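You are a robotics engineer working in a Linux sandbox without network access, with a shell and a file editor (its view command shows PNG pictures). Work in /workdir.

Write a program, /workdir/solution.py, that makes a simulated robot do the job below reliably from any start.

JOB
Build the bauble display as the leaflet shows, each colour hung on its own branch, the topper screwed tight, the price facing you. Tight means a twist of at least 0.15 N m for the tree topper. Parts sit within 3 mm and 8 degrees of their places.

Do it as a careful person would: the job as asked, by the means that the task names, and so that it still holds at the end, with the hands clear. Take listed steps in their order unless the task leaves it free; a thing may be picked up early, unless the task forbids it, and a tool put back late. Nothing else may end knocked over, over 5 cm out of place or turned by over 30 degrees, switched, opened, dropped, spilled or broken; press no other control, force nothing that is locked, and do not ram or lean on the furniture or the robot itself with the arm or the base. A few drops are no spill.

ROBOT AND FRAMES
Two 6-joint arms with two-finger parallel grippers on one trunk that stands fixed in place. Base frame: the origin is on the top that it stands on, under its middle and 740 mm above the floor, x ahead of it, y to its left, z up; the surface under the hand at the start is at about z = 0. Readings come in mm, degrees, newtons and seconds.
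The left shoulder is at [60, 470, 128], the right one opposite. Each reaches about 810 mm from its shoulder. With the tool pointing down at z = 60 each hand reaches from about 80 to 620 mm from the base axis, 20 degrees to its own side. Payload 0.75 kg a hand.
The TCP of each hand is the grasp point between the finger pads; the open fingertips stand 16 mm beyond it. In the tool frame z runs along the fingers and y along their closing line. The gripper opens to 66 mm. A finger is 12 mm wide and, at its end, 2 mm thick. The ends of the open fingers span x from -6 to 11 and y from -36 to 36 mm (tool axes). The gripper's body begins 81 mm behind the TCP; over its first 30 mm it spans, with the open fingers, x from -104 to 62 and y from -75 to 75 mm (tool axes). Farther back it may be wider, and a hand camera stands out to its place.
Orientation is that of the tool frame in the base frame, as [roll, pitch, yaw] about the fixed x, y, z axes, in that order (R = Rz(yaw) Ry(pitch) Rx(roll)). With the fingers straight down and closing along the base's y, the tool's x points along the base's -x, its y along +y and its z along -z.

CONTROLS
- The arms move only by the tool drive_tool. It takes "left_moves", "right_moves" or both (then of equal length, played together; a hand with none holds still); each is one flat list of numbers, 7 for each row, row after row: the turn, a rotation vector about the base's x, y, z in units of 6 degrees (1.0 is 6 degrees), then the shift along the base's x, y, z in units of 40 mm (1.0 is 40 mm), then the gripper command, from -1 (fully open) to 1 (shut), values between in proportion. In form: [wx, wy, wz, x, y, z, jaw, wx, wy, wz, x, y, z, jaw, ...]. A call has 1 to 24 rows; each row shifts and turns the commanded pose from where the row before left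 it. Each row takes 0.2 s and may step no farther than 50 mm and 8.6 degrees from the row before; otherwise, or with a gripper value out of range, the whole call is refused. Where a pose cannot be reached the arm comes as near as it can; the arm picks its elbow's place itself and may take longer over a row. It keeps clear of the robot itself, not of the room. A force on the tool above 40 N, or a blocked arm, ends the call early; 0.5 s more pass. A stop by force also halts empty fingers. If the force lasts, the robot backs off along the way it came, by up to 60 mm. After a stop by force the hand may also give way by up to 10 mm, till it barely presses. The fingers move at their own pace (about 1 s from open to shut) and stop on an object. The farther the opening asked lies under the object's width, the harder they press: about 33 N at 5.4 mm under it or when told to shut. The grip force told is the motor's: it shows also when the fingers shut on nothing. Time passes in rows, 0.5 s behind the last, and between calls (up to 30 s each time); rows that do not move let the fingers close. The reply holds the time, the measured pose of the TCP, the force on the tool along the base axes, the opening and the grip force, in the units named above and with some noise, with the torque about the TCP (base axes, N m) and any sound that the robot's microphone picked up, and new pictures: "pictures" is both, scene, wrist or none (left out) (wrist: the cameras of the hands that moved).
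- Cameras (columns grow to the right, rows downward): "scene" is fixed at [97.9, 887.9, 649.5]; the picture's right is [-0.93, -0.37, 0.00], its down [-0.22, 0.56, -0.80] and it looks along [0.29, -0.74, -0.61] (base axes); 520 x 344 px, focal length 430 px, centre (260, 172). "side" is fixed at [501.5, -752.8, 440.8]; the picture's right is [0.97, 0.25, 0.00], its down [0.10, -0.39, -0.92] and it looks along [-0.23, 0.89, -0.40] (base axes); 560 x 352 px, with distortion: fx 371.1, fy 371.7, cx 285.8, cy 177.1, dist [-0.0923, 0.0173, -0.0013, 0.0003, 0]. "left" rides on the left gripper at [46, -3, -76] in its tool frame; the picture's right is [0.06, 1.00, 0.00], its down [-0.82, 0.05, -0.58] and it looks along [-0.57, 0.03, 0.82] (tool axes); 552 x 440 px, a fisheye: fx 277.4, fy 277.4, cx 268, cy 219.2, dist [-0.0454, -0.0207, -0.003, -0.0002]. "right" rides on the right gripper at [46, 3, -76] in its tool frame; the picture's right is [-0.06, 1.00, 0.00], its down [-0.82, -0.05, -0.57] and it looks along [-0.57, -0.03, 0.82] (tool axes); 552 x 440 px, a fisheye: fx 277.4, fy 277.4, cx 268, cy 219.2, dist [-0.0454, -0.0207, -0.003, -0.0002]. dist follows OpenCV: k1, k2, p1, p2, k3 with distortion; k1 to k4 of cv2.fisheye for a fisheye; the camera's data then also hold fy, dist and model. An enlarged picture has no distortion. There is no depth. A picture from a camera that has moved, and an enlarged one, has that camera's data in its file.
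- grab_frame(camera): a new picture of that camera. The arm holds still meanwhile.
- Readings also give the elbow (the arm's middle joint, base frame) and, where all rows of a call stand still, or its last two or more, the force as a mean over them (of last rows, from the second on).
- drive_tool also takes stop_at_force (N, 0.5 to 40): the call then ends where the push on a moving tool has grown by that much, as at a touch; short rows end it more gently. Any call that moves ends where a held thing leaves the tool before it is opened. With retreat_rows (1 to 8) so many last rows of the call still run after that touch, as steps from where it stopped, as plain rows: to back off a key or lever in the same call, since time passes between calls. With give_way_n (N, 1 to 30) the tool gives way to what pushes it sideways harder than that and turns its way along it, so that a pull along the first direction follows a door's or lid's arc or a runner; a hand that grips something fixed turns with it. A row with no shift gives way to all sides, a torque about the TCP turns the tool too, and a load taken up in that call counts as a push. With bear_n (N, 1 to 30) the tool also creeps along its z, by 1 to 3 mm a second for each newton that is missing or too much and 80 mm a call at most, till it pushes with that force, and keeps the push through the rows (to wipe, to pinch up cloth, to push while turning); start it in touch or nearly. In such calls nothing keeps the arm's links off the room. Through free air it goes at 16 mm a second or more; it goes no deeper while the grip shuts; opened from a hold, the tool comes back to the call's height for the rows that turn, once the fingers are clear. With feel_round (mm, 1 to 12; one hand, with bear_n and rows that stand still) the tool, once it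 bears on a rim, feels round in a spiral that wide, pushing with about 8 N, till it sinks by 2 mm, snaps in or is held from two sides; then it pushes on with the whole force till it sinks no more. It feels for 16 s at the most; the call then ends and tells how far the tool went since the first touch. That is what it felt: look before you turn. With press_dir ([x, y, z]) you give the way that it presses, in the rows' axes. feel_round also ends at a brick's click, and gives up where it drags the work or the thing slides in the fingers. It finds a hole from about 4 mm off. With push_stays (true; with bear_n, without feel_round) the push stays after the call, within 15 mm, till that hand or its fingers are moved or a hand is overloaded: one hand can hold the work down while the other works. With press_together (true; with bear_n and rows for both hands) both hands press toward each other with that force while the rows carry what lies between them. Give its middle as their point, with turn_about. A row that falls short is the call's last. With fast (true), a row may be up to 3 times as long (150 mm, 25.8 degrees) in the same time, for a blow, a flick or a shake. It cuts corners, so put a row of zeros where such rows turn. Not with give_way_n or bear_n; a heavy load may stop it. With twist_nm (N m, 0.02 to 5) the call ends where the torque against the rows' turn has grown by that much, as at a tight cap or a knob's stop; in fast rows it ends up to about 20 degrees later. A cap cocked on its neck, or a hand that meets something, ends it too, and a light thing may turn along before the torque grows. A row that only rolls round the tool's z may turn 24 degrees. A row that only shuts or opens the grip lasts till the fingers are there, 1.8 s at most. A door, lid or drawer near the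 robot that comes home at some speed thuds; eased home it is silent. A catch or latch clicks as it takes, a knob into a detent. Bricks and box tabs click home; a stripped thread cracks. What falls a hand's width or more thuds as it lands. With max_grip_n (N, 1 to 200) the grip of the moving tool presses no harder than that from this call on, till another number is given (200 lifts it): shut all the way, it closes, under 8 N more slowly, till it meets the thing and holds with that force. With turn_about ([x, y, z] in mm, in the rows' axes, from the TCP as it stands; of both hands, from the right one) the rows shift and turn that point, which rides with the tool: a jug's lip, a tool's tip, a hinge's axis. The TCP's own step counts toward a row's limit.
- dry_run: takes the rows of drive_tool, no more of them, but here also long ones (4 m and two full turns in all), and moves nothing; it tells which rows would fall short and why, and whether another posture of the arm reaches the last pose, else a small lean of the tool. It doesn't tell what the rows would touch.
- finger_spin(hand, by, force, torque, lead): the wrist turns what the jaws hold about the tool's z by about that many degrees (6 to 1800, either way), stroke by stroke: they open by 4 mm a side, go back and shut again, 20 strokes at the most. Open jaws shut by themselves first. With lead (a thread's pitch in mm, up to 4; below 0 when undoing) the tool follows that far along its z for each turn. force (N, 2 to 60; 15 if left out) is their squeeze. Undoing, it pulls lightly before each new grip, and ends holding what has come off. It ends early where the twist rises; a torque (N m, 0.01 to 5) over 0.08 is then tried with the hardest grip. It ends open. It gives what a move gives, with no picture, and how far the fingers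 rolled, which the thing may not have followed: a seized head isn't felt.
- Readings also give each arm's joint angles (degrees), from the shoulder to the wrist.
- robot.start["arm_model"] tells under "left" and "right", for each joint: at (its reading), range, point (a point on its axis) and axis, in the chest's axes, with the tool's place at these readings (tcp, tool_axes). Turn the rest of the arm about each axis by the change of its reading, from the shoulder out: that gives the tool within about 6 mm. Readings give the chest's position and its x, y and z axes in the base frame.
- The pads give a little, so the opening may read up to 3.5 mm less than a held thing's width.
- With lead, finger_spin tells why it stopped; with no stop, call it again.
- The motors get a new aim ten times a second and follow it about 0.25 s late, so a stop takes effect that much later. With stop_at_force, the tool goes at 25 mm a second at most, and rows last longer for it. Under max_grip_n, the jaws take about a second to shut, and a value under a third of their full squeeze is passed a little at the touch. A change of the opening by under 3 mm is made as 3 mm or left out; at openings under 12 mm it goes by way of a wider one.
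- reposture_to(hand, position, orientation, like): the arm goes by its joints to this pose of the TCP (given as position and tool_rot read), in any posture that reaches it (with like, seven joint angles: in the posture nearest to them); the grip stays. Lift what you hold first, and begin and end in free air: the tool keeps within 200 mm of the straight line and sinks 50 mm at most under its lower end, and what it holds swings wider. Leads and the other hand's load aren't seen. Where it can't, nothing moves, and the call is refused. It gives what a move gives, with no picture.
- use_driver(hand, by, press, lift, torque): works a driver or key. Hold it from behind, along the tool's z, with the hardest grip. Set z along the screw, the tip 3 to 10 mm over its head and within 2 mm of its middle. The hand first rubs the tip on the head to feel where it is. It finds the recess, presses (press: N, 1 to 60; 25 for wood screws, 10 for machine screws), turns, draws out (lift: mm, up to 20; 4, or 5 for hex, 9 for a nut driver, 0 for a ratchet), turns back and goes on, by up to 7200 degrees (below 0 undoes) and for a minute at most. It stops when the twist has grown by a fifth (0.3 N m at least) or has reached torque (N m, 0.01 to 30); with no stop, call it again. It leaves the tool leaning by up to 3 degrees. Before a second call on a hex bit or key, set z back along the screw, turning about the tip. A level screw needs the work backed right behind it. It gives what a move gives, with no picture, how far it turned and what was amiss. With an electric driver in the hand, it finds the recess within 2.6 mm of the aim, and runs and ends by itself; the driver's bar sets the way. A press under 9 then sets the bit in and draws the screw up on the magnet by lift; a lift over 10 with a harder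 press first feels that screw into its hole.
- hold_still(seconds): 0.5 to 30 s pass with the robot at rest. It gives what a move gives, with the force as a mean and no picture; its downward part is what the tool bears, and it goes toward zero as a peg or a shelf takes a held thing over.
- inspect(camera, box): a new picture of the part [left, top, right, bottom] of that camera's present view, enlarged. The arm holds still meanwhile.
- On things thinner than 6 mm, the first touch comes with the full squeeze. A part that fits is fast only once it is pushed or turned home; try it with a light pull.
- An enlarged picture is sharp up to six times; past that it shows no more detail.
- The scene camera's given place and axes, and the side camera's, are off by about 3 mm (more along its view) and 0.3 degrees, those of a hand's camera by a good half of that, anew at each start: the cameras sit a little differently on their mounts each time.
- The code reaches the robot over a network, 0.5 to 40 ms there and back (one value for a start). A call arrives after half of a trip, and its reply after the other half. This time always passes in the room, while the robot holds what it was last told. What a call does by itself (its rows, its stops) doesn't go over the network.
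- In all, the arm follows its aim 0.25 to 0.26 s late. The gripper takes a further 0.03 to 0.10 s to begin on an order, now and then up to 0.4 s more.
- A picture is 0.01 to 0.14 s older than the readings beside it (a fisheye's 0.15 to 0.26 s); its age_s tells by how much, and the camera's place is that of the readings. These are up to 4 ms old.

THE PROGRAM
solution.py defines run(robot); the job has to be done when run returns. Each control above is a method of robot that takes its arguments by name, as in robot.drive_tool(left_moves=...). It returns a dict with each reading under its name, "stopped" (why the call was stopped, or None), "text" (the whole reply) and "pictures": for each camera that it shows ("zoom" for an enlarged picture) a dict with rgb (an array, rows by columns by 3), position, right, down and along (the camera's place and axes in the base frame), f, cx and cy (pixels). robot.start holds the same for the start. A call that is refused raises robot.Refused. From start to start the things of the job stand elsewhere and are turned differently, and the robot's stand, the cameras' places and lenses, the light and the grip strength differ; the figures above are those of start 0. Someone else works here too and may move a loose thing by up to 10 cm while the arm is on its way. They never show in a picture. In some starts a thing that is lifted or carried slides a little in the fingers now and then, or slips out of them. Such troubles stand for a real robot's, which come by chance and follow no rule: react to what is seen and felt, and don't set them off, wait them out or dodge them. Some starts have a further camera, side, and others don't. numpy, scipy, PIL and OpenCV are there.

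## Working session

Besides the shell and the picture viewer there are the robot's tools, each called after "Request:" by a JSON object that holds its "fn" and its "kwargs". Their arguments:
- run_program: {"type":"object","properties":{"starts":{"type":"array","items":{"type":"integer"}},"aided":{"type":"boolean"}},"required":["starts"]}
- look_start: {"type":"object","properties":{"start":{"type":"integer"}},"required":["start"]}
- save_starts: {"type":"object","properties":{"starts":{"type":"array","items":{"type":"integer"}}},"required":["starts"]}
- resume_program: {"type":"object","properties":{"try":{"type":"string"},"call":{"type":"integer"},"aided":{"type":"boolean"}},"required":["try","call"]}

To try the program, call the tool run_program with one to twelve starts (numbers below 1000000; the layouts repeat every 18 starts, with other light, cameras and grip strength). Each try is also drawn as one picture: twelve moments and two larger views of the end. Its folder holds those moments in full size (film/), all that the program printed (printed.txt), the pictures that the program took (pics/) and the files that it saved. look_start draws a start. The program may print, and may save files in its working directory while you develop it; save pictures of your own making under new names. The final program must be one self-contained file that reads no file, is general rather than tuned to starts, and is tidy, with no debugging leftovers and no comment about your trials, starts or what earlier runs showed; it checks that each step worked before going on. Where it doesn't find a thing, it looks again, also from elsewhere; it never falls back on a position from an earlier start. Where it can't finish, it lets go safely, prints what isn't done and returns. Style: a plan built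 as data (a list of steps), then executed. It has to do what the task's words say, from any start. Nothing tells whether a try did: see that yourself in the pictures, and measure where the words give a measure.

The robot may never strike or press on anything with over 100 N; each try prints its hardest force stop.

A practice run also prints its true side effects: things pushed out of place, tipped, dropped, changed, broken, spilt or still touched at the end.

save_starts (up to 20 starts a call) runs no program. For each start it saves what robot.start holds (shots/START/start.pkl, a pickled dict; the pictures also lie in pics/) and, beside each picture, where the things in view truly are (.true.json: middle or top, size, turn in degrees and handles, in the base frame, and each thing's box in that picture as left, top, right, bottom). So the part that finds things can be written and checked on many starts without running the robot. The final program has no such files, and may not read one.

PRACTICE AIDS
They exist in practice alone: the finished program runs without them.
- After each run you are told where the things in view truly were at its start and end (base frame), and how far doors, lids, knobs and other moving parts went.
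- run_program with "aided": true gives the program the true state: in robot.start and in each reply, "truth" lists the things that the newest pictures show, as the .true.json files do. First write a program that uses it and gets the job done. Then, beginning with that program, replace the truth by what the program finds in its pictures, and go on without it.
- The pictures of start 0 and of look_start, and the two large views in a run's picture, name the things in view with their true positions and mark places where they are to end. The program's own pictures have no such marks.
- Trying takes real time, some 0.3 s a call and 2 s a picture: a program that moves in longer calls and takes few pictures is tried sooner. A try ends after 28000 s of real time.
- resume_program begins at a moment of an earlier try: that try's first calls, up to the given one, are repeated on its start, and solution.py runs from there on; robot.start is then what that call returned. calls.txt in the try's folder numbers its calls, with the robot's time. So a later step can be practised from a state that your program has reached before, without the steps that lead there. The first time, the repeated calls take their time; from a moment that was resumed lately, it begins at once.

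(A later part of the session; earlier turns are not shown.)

```bash
cd /workdir && cat src/f_cell.py
```

```text
# ---------------------------------------------------------------- the robot at its table

TRUNK = Body([Rod((0, 0, 0), (0, 0, 900), 50)])
LEAFLET = Body([Solid([(x + 0.53 * z, y, z) for x in (518, 700) for y in (-140, 400) for z in (0, 280)])], 40)
MIDDLE, TALLEST = np.array([380.0, 100.0, 0.0]), 95.0
UNSURVEYED = Body([block((200, -800, 0), (800, -340, 88))], 40)
PARKED = {"left": pose((230, 400, 260), pointing(-20, 10)), "right": pose((230, -280, 250), pointing(20, 10))}
SURVEY = {"left": [((360, 410), 0), ((340, 400), -55), ((230, 220), -50), ((400, 280), -30), ((290, 60), -55), ((450, 50), -60)],
          "right": [((290, -190), 45), ((460, -200), 50), ((400, -90), 75), ((330, 30), 65)]}
FRINGE = {"left": [((110, 120), -90), ((100, 290), -90), ((180, 500), 0)], "right": [((120, -130), 90)]}


class Cell:
    def __init__(self, robot):
        self.robot, self.reply = robot, robot.start
        self.left, self.right = Arm(self, "left"), Arm(self, "right")
        self.things = [Thing(name, kind) for name, kind, count in KIT for _ in range(count)]
        self.base, self.leaflet = None, pose()
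        cameras = robot.start["pictures"]
        self.fixed = sorted({"scene", "side"} & set(cameras), key=lambda name: np.linalg.norm(cameras[name]["position"] - MIDDLE))

    def call(self, control, **arguments):
        reply = getattr(self.robot, control)(**arguments)
        if "left_position" in reply:
            self.reply = reply
            for arm in (self.left, self.right):
                arm.read = read_joints(arm.side, reply)
        return reply

    def loose(self, name):
        """The things of some name that are still to be fitted, the nearest to the left arm first."""
        things = [thing for thing in self.things if thing.name == name and thing.seat is None and thing.place is not None]
        return sorted(things, key=lambda thing: np.linalg.norm(thing.place[:3, 3] - SHOULDER["left"]))

    def fitted(self, name):
        return next(thing for thing in self.things if thing.name == name and thing.seat is not None)

    def room(self, arm, without=(), floor=0.0):
        """As long as a thing is lost, the whole table counts as covered with things."""
        other = self.right if arm is self.left else self.left
        clouds = [TRUNK.cloud] + ([] if other in without else [other.cloud()])
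        clouds += [thing.body.cloud_at(thing.place) for thing in self.things
                   if thing.place is not None and thing not in without]
        slabs = [(LEAFLET, self.leaflet), (UNSURVEYED, pose())]
        if self.base is not None:
            slabs += [] if SLAB in without else [(SLAB, self.base)]
            clouds += [] if POST in without else [POST.cloud_at(self.base)]
        return Room(TALLEST if any(thing.lost for thing in self.things) else floor, slabs, clouds)

    def go_and_see(self, arm, point, distances, azimuths, tilts, spare=25, above=0.1):
        """Takes the first of some views of a point that the arm can get to, and opens empty fingers out of the way."""
        room = self.room(arm)
        for azimuth, distance, tilt in product(azimuths, distances, tilts):
            tool = arm.view(point, distance, azimuth, tilt, above)
            if arm.spare([tool], room, WIDEST, arm.load) > spare:
                arm.travel(tool, room)
                if not arm.held and arm.opening < WIDEST:
                    arm.open_to(WIDEST)
                return True
        return False

    def rise(self):
        """Lifts both hands straight up, above the post if they can."""
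        for arm in (self.left, self.right):
            lifts = [z for z in np.arange(10, STUD_TOP + 45 - arm.tool[2, 3], 10)
                     if arm.straight(arm.tool, shifted(arm.tool, [0, 0, z + 15]), arm.q)]
            if lifts:
                arm.move(shifted(arm.tool, [0, 0, lifts[-1]]), 25)

    def park(self, arm):
        if np.linalg.norm(difference(arm.tool, PARKED[arm.side])) > 15:
            arm.travel(PARKED[arm.side], self.room(arm))

    def move_base(self, place):
        """Stands the base, with all that has been fitted to it, at a new place."""
        self.base = upright(*place[:2, 3], 0, heading(place[:, 0]))
        for thing in self.things:
            if thing.seat is not None:
                thing.place = self.base @ thing.seat

    def seat(self, thing):
        """Notes that a thing has got to its goal."""
        thing.seat, thing.place, thing.goal, thing.tried = thing.goal, self.base @ thing.goal, None, []

    def base_in(self, picture, yaw):
        """The base's pose, turned by about some yaw, from a wide picture: the post is a tall line on a white block."""
        feet = np.array(list(product(np.arange(200, 560, 3.0), np.arange(-200, 400, 3.0), [0])))
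        clad = max([BASE_TOP] + [thing.seat[2, 3] + thing.kind.half for thing in self.things if thing.seat is not None and thing.kind.half])

        def seen(materials, points):
            uv = picture.project(carry(inverse(picture.camera), (feet[:, None] + points).reshape(-1, 3)))
            return sample(cv2.GaussianBlur(sum(map(picture.material, materials)), (0, 0), 1.0), uv.reshape(len(feet), -1, 2))

        line = np.linspace((0, 0, 35), (0, 0, 280), 30)
        post = np.where(line[:, 2] > clad, seen(["brass"], line), seen(["brown", "green"], line)).mean(1)
        foot = feet[(post * (0.2 + seen(["marble"], ring(50, BASE_TOP, 12)).mean(1))).argmax()]
        shapes = SLAB.shapes + (POST.shapes if clad == BASE_TOP else [])
        fits = [fit_body([picture], shapes, upright(*foot, yaw + more), [8, 8, 3, 0.3, 0.3, 10], slide=10) for more in range(-45, 45, 15)]
        place, fit = max(fits, key=lambda found: found[1].support[0])
        note("base in", fit, place[:2, 3], heading(place[:, 0]))
        return upright(*place[:2, 3], 0, yaw + wrap(heading(place[:, 0]) - yaw, 90)) if fit.support[0] > 0.4 else None

    def spot_base(self, cameras):
        """The base's rough pose from the first of some cameras that shows it, or None."""
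        for camera in cameras:
            data = self.call("grab_frame", camera=camera)["pictures"][camera]
            place = self.base_in(Picture(data, table_tint(data["rgb"])), -90 if self.base is None else heading(self.base[:, 0]))
            if place is not None:
                return place

    def view_base(self, arm, turns, tilt, spread, spare=25, margin=45):
        """Looks at the base from one of some sides. Tells the picture, the base's pose in it and the fit, or None."""
        azimuths = heading(self.base[:3, 3] - SHOULDER[arm.side]) + np.array(turns)
        if not self.go_and_see(arm, carry(self.base, (0, 0, 130)), (310, 350, 280, 400), azimuths, (tilt, tilt / 2), spare):
            return None
        picture = arm.zoom(carry(self.base, np.vstack([rectangle(65, 65, 0), rectangle(65, 65, BASE_TOP), [(0, 0, STUD_TOP)]])), margin)
        cover = [(thing.body.shapes, thing.place) for thing in self.things if thing.seat is not None]
        cover += [(arm.held.body.shapes, arm.tool @ arm.held.in_hand)] if arm.held else []
        seen, fit = fit_body([picture], SLAB.shapes + POST.shapes, self.base, spread, cover,
                             slide=70, turns=range(-6, 7, 3), reaches=(14, 10, 6, 4, 2.5, 2))
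        note("view base", [picture], fit, difference(seen, self.base))
        return (picture, seen, fit) if fit.support[0] > 0.55 else None

    def follow_base(self):
        """Finds the base anew, as it may have been moved."""
        rough = self.spot_base(self.fixed)
        if rough is not None and np.linalg.norm(difference(rough, self.base) * [1, 1, 0, 0, 0, 3]) > 35:
            self.move_base(rough)
        for turned, tilt in ((-30, 10), (30, 30), (0, 20)):
            view = self.view_base(self.left, (turned, turned / 2), tilt, [20, 20, 1.5, 0.3, 0.3, 6])
            if view:
                return self.move_base(view[1])
            for picture in self.overview(self.left, self.base[:2, 3], heading(self.base[:3, 3] - SHOULDER["left"]) + turned, 260):
                rough = self.base_in(picture, heading(self.base[:, 0]))
                self.move_base(self.base if rough is None else rough)
        raise Trouble("the base is nowhere to be seen")

    def calibrate(self, arm, turns):
        """Finds an arm's joint offsets, and with the left arm the base's place, from views of the base."""
        arm.calibrate_mount()
        mount, base, views = arm.mount, self.base, []
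        spread = np.r_[[3.0] * 6, [0.7] * 3, [0.2] * 3, [8, 8, 5] if arm is self.left else [1, 1, 0.1]]

        def misses(x):
            at = nudged(base, np.r_[x[12:14], 0, 0, 0, x[14]])
            return np.hstack([weights @ difference(camera @ inverse(forward(arm.side, read + x[:6]) @ nudged(mount, x[6:12])) @ at, seen)
                              for read, camera, seen, weights in views] + [x / spread])

        for turned, tilt in turns:
            view = self.view_base(arm, turned * np.array([1, 0.8, 0.6, 0.4]), tilt, [20, 20, 20, 4, 4, 4],
                                  25 if views else 33, 20 if len(views) > 1 else 45)
            if view is None:
                continue
            picture, seen, fit = view
            doubt = np.linalg.inv(fit.information) + np.diag([0.5] * 3 + [0.08] * 3) ** 2
            views.append((arm.read, picture.camera, seen, np.linalg.cholesky(np.linalg.inv(doubt)).T))
            x = least_squares(misses, np.zeros(15), loss="soft_l1", f_scale=2.5).x
            arm.offsets, arm.mount = x[:6], nudged(mount, x[6:12])
            if arm is self.left:
                self.base = nudged(base, np.r_[x[12:14], 0, 0, 0, x[14]])
        if len(views) < 3:
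            raise Trouble("the %s camera does not see the base well" % arm.side)

    def cover(self, camera, thing, place):
        """What may stand between a camera and a thing at some place."""
        sight = Rod(camera[:3, 3], place[:3, 3], 70)
        bodies = [(other.body, other.place) for other in self.things if other.place is not None and other is not thing]
        bodies += [(arm.held.body, arm.tool @ arm.held.in_hand) for arm in (self.left, self.right) if arm.held not in (None, thing)]
        bodies += [(POST, self.base), (SLAB, self.base)]
        return [(body.shapes, at) for body, at in bodies if sight.distance(body.cloud_at(at)[:, :3]).min() < 0]

    def overview(self, arm, spot, azimuth, radius=150):
        """A wide picture of the table round a spot, as a list that is empty where the arm can't get there."""
        point = np.array([*spot, 20.0])
        if not self.go_and_see(arm, point, (340, 300, 380), azimuth + np.array([0, -15, 15, -30, 30]), (0, 12), 20, 0.28):
            return []
        return [arm.zoom(point + np.vstack([ring(radius, 0, 8), ring(60, 80, 8)]), 2)]

    def survey(self, arm, turned=0, fringe=False):
        views = SURVEY[arm.side] + (FRINGE[arm.side] if fringe else [])
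        return [picture for spot, azimuth in views for picture in self.overview(arm, spot, azimuth + turned)]

    def find_all(self, pictures, fallen=False):
        """Finds every loose thing whose place isn't known, with more views as long as one is missing."""
        more = product((25, -25, 0), (self.left, self.right))
        while True:
            recognise(pictures, self.things, fallen=fallen)
            missing = [thing.name for thing in self.things if thing.lost]
            if not missing:
                return
            turned, arm = next(more, (None, None))
            if arm is None:
                raise Lost("not found: " + ", ".join(missing))
            pictures = self.survey(arm, turned, fallen)
            self.park(arm)

    def prepare(self):
        """Calibrates both arms on the base and finds all the parts. The leaflet can stand no nearer than the tray's far edge."""
        self.rise()
        self.base = self.spot_base(self.fixed + ["left", "right"])
        if self.base is None:
            raise Trouble("the base is nowhere to be seen")
        self.park(self.right)
        self.calibrate(self.left, [(0, 20), (-45, 5), (-40, 30), (45, 30), (50, 5)])
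        pictures = self.survey(self.left)
        self.park(self.left)
        self.calibrate(self.right, [(0, 20), (-35, 25), (35, 5), (30, 35), (-15, 35)])
        pictures += self.survey(self.right)
        self.park(self.right)
        self.find_all(pictures)
        for thing in self.things:
            thing.home = thing.place
        self.leaflet = pose((max(0, self.loose("price tag")[0].place[0, 3] + 40 - LEAFLET.low[0]), 0, 0))

    def find_again(self, thing, arm, spot):
        """Looks for a thing that isn't where it was: first round a spot, then everywhere."""
        thing.place = thing.seat = thing.goal = None
        for turned in (0, 40, -40):
            if thing.lost:
                recognise(self.overview(arm, spot[:2], heading(spot - SHOULDER[arm.side]) + turned, 190), self.things, fallen=True)
        if thing.lost:
            self.park(arm)
            self.find_all([], fallen=True)
        note("FOUND", thing.name, thing.place[:3, 3], lean(thing.place))
        if isinstance(thing.kind, Bauble) or lean(thing.place) > 3:
            self.study(thing)

    def study(self, thing):
        """Finds how high a thing lies and how it is turned, which may be any way, from two close views."""
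        arm, centre, pictures = self.left, thing.place[:3, 3], []
        for turned in (20, -20):
            azimuths = heading(centre - SHOULDER["left"]) + turned * np.array([1, 2, 3, 0.4])
            if self.go_and_see(arm, centre, (200, 250, 300, 360), azimuths, (0, 20), 12, 0.25):
                pictures.append(arm.zoom(centre + np.vstack([ring(70, -15, 8), ring(40, 60, 8)]), 5))
        cover = [part for picture in pictures for part in self.cover(picture.camera, thing, thing.place)]
        if pictures and isinstance(thing.kind, Bauble):
            thing.place = fit_hook(pictures, thing, cover)
        elif pictures:
            thing.place = best_fit(pictures, thing.body.shapes, thing.place, [6, 6, 8, 3, 3, 10], cover, 40, 0.75)[0]
        note("study", pictures, thing.place[:3, 3], lean(thing.place))

    def match(self, picture, thing, place, spread, doubt, turns=(0,), least=0.55):
        """The pose of a thing that lies within some millimetres of a guess, or None where too little of its outline shows."""
        scale = picture.f / np.linalg.norm(place[:3, 3] - picture.camera[:3, 3])
        found, fit = fit_body([picture], thing.body.shapes, place, spread, self.cover(picture.camera, thing, place),
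                              slide=doubt * scale * (doubt > 2), turns=turns, reaches=(14, 10, 6, 4, 2.5, 2))
        note("match", thing.name, picture, fit, found, place, spread, doubt)
        return found if fit.counts[0] > 15 and fit.support[0] > least * thing.kind.crisp else None

    def close_up(self, arm, thing, place, also=()):
        near = thing.body.cloud[:, :3]
        points = carry(place, near[np.linalg.norm(near, axis=1) < 85])
        return arm.zoom(np.vstack([points, points.mean(0) + ring(35, 0, 4), *also]), 25)

    def see(self, arm, thing, doubt=10.0):
        """Renews the place of a thing from where the arm stands. Tells whether it is there."""
        found = self.match(self.close_up(arm, thing, thing.place), thing, thing.place, [doubt / 2, doubt / 2, 2, 0.8, 0.8, doubt], doubt)
        if found is not None:
            thing.place = found
        return found is not None

    def miss_of(self, thing, seat, turns=(0, 40, -40)):
        """Goes and sees how far a thing is off a seat on the base. Tells None where it isn't there."""
        arm, place = self.left, self.base @ seat
        for turned in turns:
            azimuths = heading(self.base[:3, 1]) + turned + np.array([0, -15, 15, -30, 30])
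            if self.go_and_see(arm, carry(place, (0, 0, 20)), (180, 210, 240, 280), azimuths, (20, 10, 40), 12, 0.2):
                found = self.match(self.close_up(arm, thing, place), thing, place, [3, 3, 3, 6, 6, 3], 8, range(-16, 17, 4))
                if found is not None:
                    return difference(found, place)

    def see_in_hand(self, arm, picture=None):
        """Renews the pose of the held thing, which can slide and swivel between the pads. Tells whether it is there."""
        thing, tool, pad = arm.held, arm.tool, pose(PAD)
        slip = difference(inverse(pad) @ thing.in_hand @ arm.grip.tool @ pad, pose()) * [1, 0, 1, 0, 1, 0]
        place = tool @ nudged(pad, slip) @ inverse(arm.grip.tool @ pad)
        picture = picture or self.close_up(arm, thing, place)
        for slide, doubt, least in ((thing.kind.slide, 0, 0.9), (3, 0, 0.7), (3, 12, 0.6), (3, 0, 0.4)):
            found = self.match(picture, thing, place, play(place, tool @ pad, [slide, 0.4, slide, 0.8, 4, 0.8]), doubt, least=least)
            if found is not None:
                thing.in_hand = inverse(tool) @ found
                return True
        return False
```

```bash
cd /workdir && cat src/g_hands.py src/h_post.py
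```

```text
# ---------------------------------------------------------------- taking and putting down

def strain(arm, tool):
    """Grows as a pose gets awkward: a wrist that is twisted, folded or nearly straight, an elbow that is nearly straight."""
    q = arm.posture(tool)
    if q is None:
        return 99.0
    return abs(q[3]) / 30 + 3 * ramp(abs(q[5]), 90, 165) + 3 * ramp(q[4], 90, 120) + 6 * ramp(abs(q[4]), 25, 5) + 8 * ramp(q[2], 50, 25)


def backed(tool, distance):
    return tool @ pose((0, 0, -distance))


def lowest(tool, opening):
    """The height of the hand's lowest point."""
    return carry(tool, np.vstack([PALM.cloud[:, :3], fingers(round(opening)).cloud[:, :3]]))[:, 2].min()


def standoff(thing, tool):
    """The pose from which the fingers go straight in, with their tips just higher than the thing."""
    cloud = thing.body.cloud_at(thing.place)
    rise = (cloud[:, 2] + cloud[:, 3]).max() + 12 - carry(tool, PAD)[2]
    return backed(tool, float(np.clip(rise / max(0.3, -tool[2, 2]), 38, 85)))


def choose_grip(cell, arm, thing, grips, onward=None):
    """The best grip to take a thing where it is: with room, a clear view, and unlike those tried before.

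    onward(thing, grip) tells the room for what follows.
    """
    room, rated = cell.room(arm, [thing], -12), []
    points = thing.body.cloud[np.linalg.norm(thing.body.cloud[:, :3], axis=1) < 60, :3]
    for flip, grip in product(thing.kind.flips, grips):
        place = thing.place @ flip
        tool = place @ grip.tool
        if lowest(tool, grip.opening) < 0:
            continue
        gap = arm.spare([tool, standoff(thing, tool), shifted(tool, [0, 0, 40])], room, grip.opening)
        if gap > 1 and onward:
            gap = min(gap, onward(thing, grip))
        if gap > 1:
            camera = backed(tool, 25) @ arm.mount
            view = in_sight(camera[:3, 3], carry(place, points), [(*part, 1.0) for part in cell.cover(camera, thing, place)]).mean()
            stale = sum(ramp(np.linalg.norm(difference(tool, tried)[3:]), 45, 0) for tried in thing.tried)
            rated.append((min(gap, 12) + 12 * view - 5 * stale - strain(arm, tool) / 2 - 0.002 * len(rated), grip, place))
    if not rated:
        return None
    _, grip, thing.place = max(rated, key=lambda entry: entry[0])
    return grip


def take(cell, arm, thing, grip):
    """One attempt to take a thing. Tells whether the hand has it; if not, its place is known anew."""
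    known, arm.grip, arm.opening = thing.place, grip, grip.opening
    start = standoff(thing, known @ grip.tool)
    arm.travel(start, cell.room(arm))
    thing.tried.append(start)
    for doubt, moved, back, within in ((10, 12, 14, 3), (4, 20, 0, 1.8)):
        if not cell.see(arm, thing, doubt):
            break
        if np.linalg.norm(difference(thing.place, known) * [1, 1, 1, 2, 2, 0.5]) > moved:
            thing.tried.pop()
            arm.retrace()
            return False
        if np.linalg.norm(arm.settle(backed(thing.place @ grip.tool, back), within=within)) > within + 4:
            note("BLOCKED", difference(arm.tool, backed(thing.place @ grip.tool, back)))
            break
    else:
        if lift(cell, arm, thing):
            return True
    arm.move(start)
    cell.find_again(thing, arm, known[:3, 3])
    return False


def lift(cell, arm, thing):
    """Shuts the hand on a thing and lifts it. Tells whether it came along; if not, the hand is open again."""
    place, tool = thing.place, thing.place @ arm.grip.tool
    arm.close()
    note("take", thing.name, carry(tool, PAD) - carry(arm.tool, PAD), arm.width)
    if not arm.pinches():
        arm.open_to(arm.grip.opening)
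        return False
    if np.linalg.norm(difference(place, thing.home) * [1, 1, 1, 5, 5, 1]) < 20:
        thing.home = place
    arm.held, arm.taken, arm.trace = thing, place, []
    thing.in_hand, thing.place = inverse(arm.tool) @ place, None
    arm.move(shifted(tool, [0, 0, 40]), 10)
    if not (cell.see_in_hand(arm) or arm.width > 0.3):
        arm.move(tool, 10)
        arm.release(place)
    arm.trace = []
    return arm.held is thing


def check_grip(cell, arm, picture=None):
    if not (arm.pinches() and cell.see_in_hand(arm, picture)):
        raise BadGrip(arm)


def pick(cell, arm, thing, grips, onward=None):
    """Takes a thing by the best of some grips. Tells False where none of them will do."""
    for _ in range(6):
        grip = choose_grip(cell, arm, thing, grips, onward)
        if grip is None:
            return False
        if take(cell, arm, thing, grip):
            return True
    raise Trouble("the %s hand does not get hold of the %s" % (arm.side, thing.name))


def let_go(arm, place, back=45, opening=None):
    """Opens the hand on a thing that has come to some place, and draws it back along the fingers."""
    arm.release(place, opening)
    arm.trace = []
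    arm.move(backed(arm.tool, back), 10)
    arm.trace = []


def handy_place(cell, arm, rest, grips):
    """A pose on the bare table, or None, at which an arm can rest what it holds in some way, and the left hand can take it well."""
    thing, left, rated = arm.held, cell.left, []
    room, later = cell.room(arm, [left], -50), cell.room(left, [cell.right], -50)
    grips = [grip for grip in grips if lowest(rest @ grip.tool, grip.opening) > 0]
    if not grips or lowest(rest @ inverse(thing.in_hand), arm.grip.opening) < -3:
        return None

    def ease(hand, tool, room):
        return min(20, hand.spare([tool, backed(tool, 45), shifted(tool, [0, 0, 40])], room, arm.grip.opening)) - 2 * strain(hand, tool)

    for x, y, turned in product(range(170, 460, 30), range(-200, 330, 30), spun(20, rest)):
        place = shifted(turned, [x, y, 0])
        cost = strain(arm, place @ inverse(thing.in_hand)) + np.hypot(x - 230, y - 60) / 150
        gap = min(room.gaps(thing.body, place)) if cost < 8 else 0
        if gap > 10:
            tools = sorted((place @ grip.tool for grip in grips[::1 + len(grips) // 12]), key=lambda tool: strain(left, tool))[:4]
            rated.append((cost + strain(left, tools[0]) - gap / 6, place, tools))
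    best = (0, None)
    for _, place, tools in sorted(rated, key=lambda entry: entry[0])[:150]:
        rating = min(ease(arm, place @ inverse(thing.in_hand), room), max(ease(left, tool, later) for tool in tools))
        best = (rating, place) if rating > best[0] + 2 else best
    return best[1]


def from_above(place):
    """The grips on a ball at some place in which the fingers point downward and close about level."""
    return [grip for grip in Bauble.loose_grips if place[2] @ grip.tool[:, 2] < -0.62 and abs(place[2] @ grip.tool[:, 1]) < 0.25]


def clear_of_hook(grip):
    wire = np.c_[WIRE, np.where(WIRE[:, 2] < HOOK[0, 2], 7, 1)]
    return min(fingers(width).gap(grip.tool, wire) for width in (grip.span, grip.opening)) > 3


def nesting(cell, thing):
    """For a bauble that the left hand holds by its ball, a function of its pose in the hand.

    It tells how near to upright the hand can leave it in its seat in the tray, in degrees, and in which pose.
    """
    arm, home, room = cell.left, thing.home, cell.room(cell.left, [thing])
    tools = np.array([tool for grip in from_above(home) for tool in [home @ grip.tool]
                      if arm.spare([tool, backed(tool, 45), shifted(tool, [0, 0, 40])], room, grip.opening) > 3])

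    def best(in_hand):
        places = tools.reshape(-1, 4, 4) @ in_hand
        costs = [np.linalg.norm(difference(place, home)[3:] * [1, 1, 0.3]) for place in places]
        return next(((costs[k], places[k]) for k in np.argsort(costs) if min(room.gaps(thing.body, places[k])) > 3), (np.inf, home))

    return best


def resting_place(cell, arm):
    """Where to leave what a hand holds: in the tray that it came from, else standing on the table, else lying there as it lay."""
    thing, kind = arm.held, arm.held.kind
    if arm.grip in Bauble.loose_grips:
        return pose(thing.home[:3, 3], nesting(cell, thing)(thing.in_hand)[1][:3, :3])
    if isinstance(kind, (Bauble, Tag)) and arm.grip in kind.grips:
        return thing.home
    for rest, grips in ((kind.standing[0], kind.grips), (pose(R=arm.taken[:3, :3]), kind.loose_grips)):
        cloud = kind.body.cloud_at(rest)
        place = handy_place(cell, arm, shifted(rest, [0, 0, -(cloud[:, 2] - cloud[:, 3]).min()]), grips)
        if place is not None:
            return place
    raise Trouble("there is no room to put down the " + thing.name)


def put_down(cell, arm):
    thing, arm.held.goal, place = arm.held, None, resting_place(cell, arm)
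    note("dry", arm.side[0], thing.name, place[:2, 3].round(), round(heading(place[:, 0])), round(lean(place)))
    arm.travel(shifted(place, [0, 0, 35]) @ inverse(thing.in_hand), cell.room(arm))
    cell.see_in_hand(arm)
    arm.settle(shifted(place, [0, 0, 5]) @ inverse(thing.in_hand), within=2)
    arm.move(shifted(place, [0, 0, -1.5]) @ inverse(thing.in_hand), 3, free=False)
    let_go(arm, place)
    if isinstance(thing.kind, Bauble):
        cell.find_again(thing, arm, place[:3, 3])


def stand_up(cell, thing):
    """Takes a bauble by its ball and sets it in the tray, as upright as one grip allows. Tells whether it could."""
    best = nesting(cell, thing)
    costs = {grip: best(inverse(grip.tool))[0] for grip in from_above(thing.place) if clear_of_hook(grip)}
    for worst in (8, 16, 30, 45, 60, 80, 100):
        if pick(cell, cell.left, thing, [grip for grip in costs if costs[grip] < worst]):
            put_down(cell, cell.left)
            return True
    return False


def relay(cell, thing):
    """Has either hand put a thing where the left one can take it well. Tells whether one could."""
    if isinstance(thing.kind, Bauble):
        return stand_up(cell, thing)
    hands = ((cell.right, cell.left), (cell.left, cell.right))[::1 if thing.place[1, 3] < 50 else -1]
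    for grips, (arm, other) in product((thing.kind.loose_grips, thing.kind.lying_grips), hands):
        cell.park(other)
        if pick(cell, arm, thing, grips):
            put_down(cell, arm)
            cell.park(cell.right)
            thing.tried = []
            return True
    return False


def fetch(cell, name, onward=None):
    """Gets a loose thing of some name into the left hand, unless it has one, and tells which."""
    left = cell.left
    for _ in range(6):
        if left.held or any(pick(cell, left, thing, thing.kind.grips, onward) for thing in cell.loose(name)):
            return left.held
        if not any(relay(cell, thing) for thing in cell.loose(name)):
            break
    raise Trouble("there is no room to take the " + name)


# ---------------------------------------------------------------- onto the post

# Where the stud is felt for after each look at it: millimetres ahead of the hand, and to its side.
SEARCH = [[(0, 0), (0, 0)], [(0, 0), (1.6, 0), (-1.6, 0)], [(0, 1.6), (0, -1.6), (3.5, 0), (-3.5, 0)], [(0, 0), (0, 3.5), (0, -3.5)]]


def above_stud(thing, base, yaw, height, in_hand=None):
    """The tool's pose that has the held thing on the post's axis, its underside at a height over the stud."""
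    return base @ upright(0, 0, STUD_TOP + height + thing.kind.half, yaw) @ inverse(thing.in_hand if in_hand is None else in_hand)


def choose_yaw(cell, thing, seat, in_hand, extra=(0,)):
    """The turn about the post at which the left hand has most room from the stud down to the seat, or None."""
    arm, room, rated = cell.left, cell.room(cell.left, [thing]), []
    for symmetry in thing.kind.symmetries:
        yaw = heading((seat @ symmetry)[:, 0])
        heights = np.linspace(10, seat[2, 3] - thing.kind.half - STUD_TOP, 5)
        tools = [above_stud(thing, cell.base, yaw + more, height, in_hand) for height in heights for more in extra]
        gap = arm.spare(tools + [backed(tools[-1], 45)], room, arm.grip.opening)
        if gap > 0:
            rated.append((min(gap, 12) - max(strain(arm, tool) for tool in tools), yaw))
    return max(rated)[1] if rated else None


def sight(cell, tools, points):
    """Pictures of the held thing and of some points, from some poses of the left hand, with the thing's pose renewed."""
    arm, thing, pictures, seen = cell.left, cell.left.held, [], []
    for tool in tools:
        arm.move(tool(thing)) if pictures else arm.travel(tool(thing), cell.room(arm))
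        pictures.append(cell.close_up(arm, thing, arm.tool @ thing.in_hand, [points]))
        seen.append(cell.see_in_hand(arm, pictures[-1]))
        pictures[-1].cover.append((thing.body.shapes, inverse(arm.mount) @ thing.in_hand, 0.5))
    if not (arm.pinches() and any(seen)):
        raise BadGrip(arm)
    return pictures


def sight_post(cell, yaw):
    """The base's pose as the left hand finds it by the post's top, from either side of it."""
    tools = [lambda thing, aside=aside: above_stud(thing, cell.base, yaw, 10) @ pose((0, aside, 0)) for aside in (18, -18)]
    pictures = sight(cell, tools, carry(cell.base, [(0, 0, POST_TOP - 35)]))
    top, fitted = pose((0, 0, POST_TOP)), [(other.body.shapes, other.place) for other in cell.things if other.seat is not None]
    base, fit = best_fit(pictures, POST.shapes, cell.base, play(cell.base, cell.base @ top, [4, 4, 2, 0.4, 0.4, 0.5]), fitted, 60, 0.8)
    note("post", pictures, fit, base @ top, cell.base @ top)
    if np.mean(fit.support) < 0.45:
        raise Trouble("the post is not where it was")
    return base


def try_stud(arm, base, yaw, depth):
    """Lowers the held thing over the stud. Tells whether it went on; if not, it is lifted again."""
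    thing = arm.held
    mouth = carry(thing.in_hand, (0, 0, -thing.kind.half))
    arm.move(above_stud(thing, base, yaw, 8), 6)
    miss = arm.settle(above_stud(thing, base, yaw, 3), mouth, 1.2)
    arm.move(above_stud(thing, base, yaw, -depth), 3, free=False, rest=1)
    note("stud", miss, carry(inverse(base) @ arm.tool, mouth) - [0, 0, STUD_TOP], arm.cell.reply["left_contact_force"])
    if carry(inverse(base) @ arm.tool, mouth)[2] < STUD_TOP - 0.45 * depth:
        return True
    arm.move(above_stud(thing, base, yaw, 14), 5, free=False)
    return False


def onto_stud(cell, name, seat, depth):
    """Fetches a part and lowers it some way over the stud. Tells the part, its turn, and the base's pose as it was found."""
    arm, thing = cell.left, fetch(cell, name)
    yaw = choose_yaw(cell, thing, seat, thing.in_hand)
    if yaw is None:
        raise BadGrip(arm)
    thing.goal = upright(0, 0, seat[2, 3], yaw)
    for offsets in SEARCH:
        seen = sight_post(cell, yaw)
        for ahead, aside in offsets:
            base = shifted(seen, rot_z(heading(arm.tool[:, 2])) @ (ahead, aside, 0))
            if try_stud(arm, base, yaw, depth):
                return thing, yaw, base
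    raise Trouble("the %s does not go onto the stud" % name)


def slide_on(cell, name, seat):
    """Puts a sleeve or a branch on the post and carries it down to its seat."""
    arm = cell.left
    thing, yaw, base = onto_stud(cell, name, seat, 10)

    def lag(height, turned):
        tool = above_stud(thing, base, yaw + turned, height)
        arm.move(tool, 4, free=False, rest=1)
        note("down", height, turned, difference(arm.tool, tool), cell.reply["left_contact_force"], cell.reply["stopped"])
        return arm.tool[2, 3] - tool[2, 3]

    bottom = seat[2, 3] - thing.kind.half - STUD_TOP + 1
    for height in np.linspace(max(bottom, -25), bottom, 2 + int((-25 - bottom) / 40)):
        if not any(lag(height, turned) < allowed for turned, allowed in ((0, 4), (2, 4), (-2, 4), (0, 7), (4, 7), (-4, 7), (0, 12))):
            raise Trouble("the %s sticks on the post" % name)
    let_go(arm, base @ thing.goal)
    if not cell.see(arm, thing, 6) or abs(carry(inverse(base), thing.place[:3, 3])[2] - seat[2, 3]) > 4:
        raise Trouble("the %s is not on its seat" % name)
    cell.seat(thing)


def swing(arm, axis, start, end, stride, **options):
    """Takes a hand round an upright axis, with its grip, from one turn to another."""
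    postures = [arm.q]
    for yaw in np.linspace(start, end, 2 + int(abs(end - start) / 8))[1:]:
        postures.append(arm.posture(axis @ upright(0, 0, 0, yaw) @ arm.grip.tool, postures[-1]))
        if postures[-1] is None:
            raise Trouble("the %s hand cannot reach round the post" % arm.side)
    arm.follow(postures[1:], stride, **options)


def overstretched(cell):
    """Whether the left arm would be nearly straight, or too short, to bring a bauble round the far ends of the lower branches."""
    ends = (upright(155, 16, 75, -90), upright(16, 131, 125, 180))
    postures = [cell.left.posture(cell.base @ upright(0, 0, 0, drift) @ end @ Bauble.grips[0].tool) for end in ends for drift in (0, -5)]
    return any(q is None or q[2] < 38 for q in postures)


def turn_base(cell, branch, by):
    """Turns the base by a branch's hub. The pads give, so it may follow only part of the way."""
    arm = cell.left
    arm.grip = choose_grip(cell, arm, branch, branch.kind.deep_grips)
    if arm.grip is None:
        raise Trouble("there is no room to turn the base")
    arm.opening = arm.grip.opening
    arm.travel(backed(branch.place @ arm.grip.tool, 45), cell.room(arm))
    if not cell.see(arm, branch, 6):
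        raise Trouble("the %s is not where it was" % branch.name)
    arm.settle(branch.place @ arm.grip.tool)
    arm.close()
    swing(arm, branch.place, 0, by, 4, free=False, rest=2)
    arm.drive([arm.trail.aim(arm.read)])
    note("turned", difference(arm.tool @ inverse(arm.grip.tool), branch.place), arm.width)
    arm.open_to(arm.grip.opening)
    arm.move(backed(arm.tool, 50), 10)
    arm.trace = []
    cell.move_base(cell.base @ upright(0, 0, 0, 0.7 * by))
    cell.follow_base()


def square_up(cell, name, most):
    """Where the base stands too far askew for the arm's reach, turns it toward the robot, by so many degrees at most."""
    goal = heading(cell.base[:, 0]) - np.clip(wrap(heading(cell.base[:, 0]) + 88), -most, most)
    for _ in range(4):
        by = wrap(goal - heading(cell.base[:, 0]))
        if abs(by) > 4 and overstretched(cell):
            turn_base(cell, cell.fitted(name), by + 3 * np.sign(by))
```

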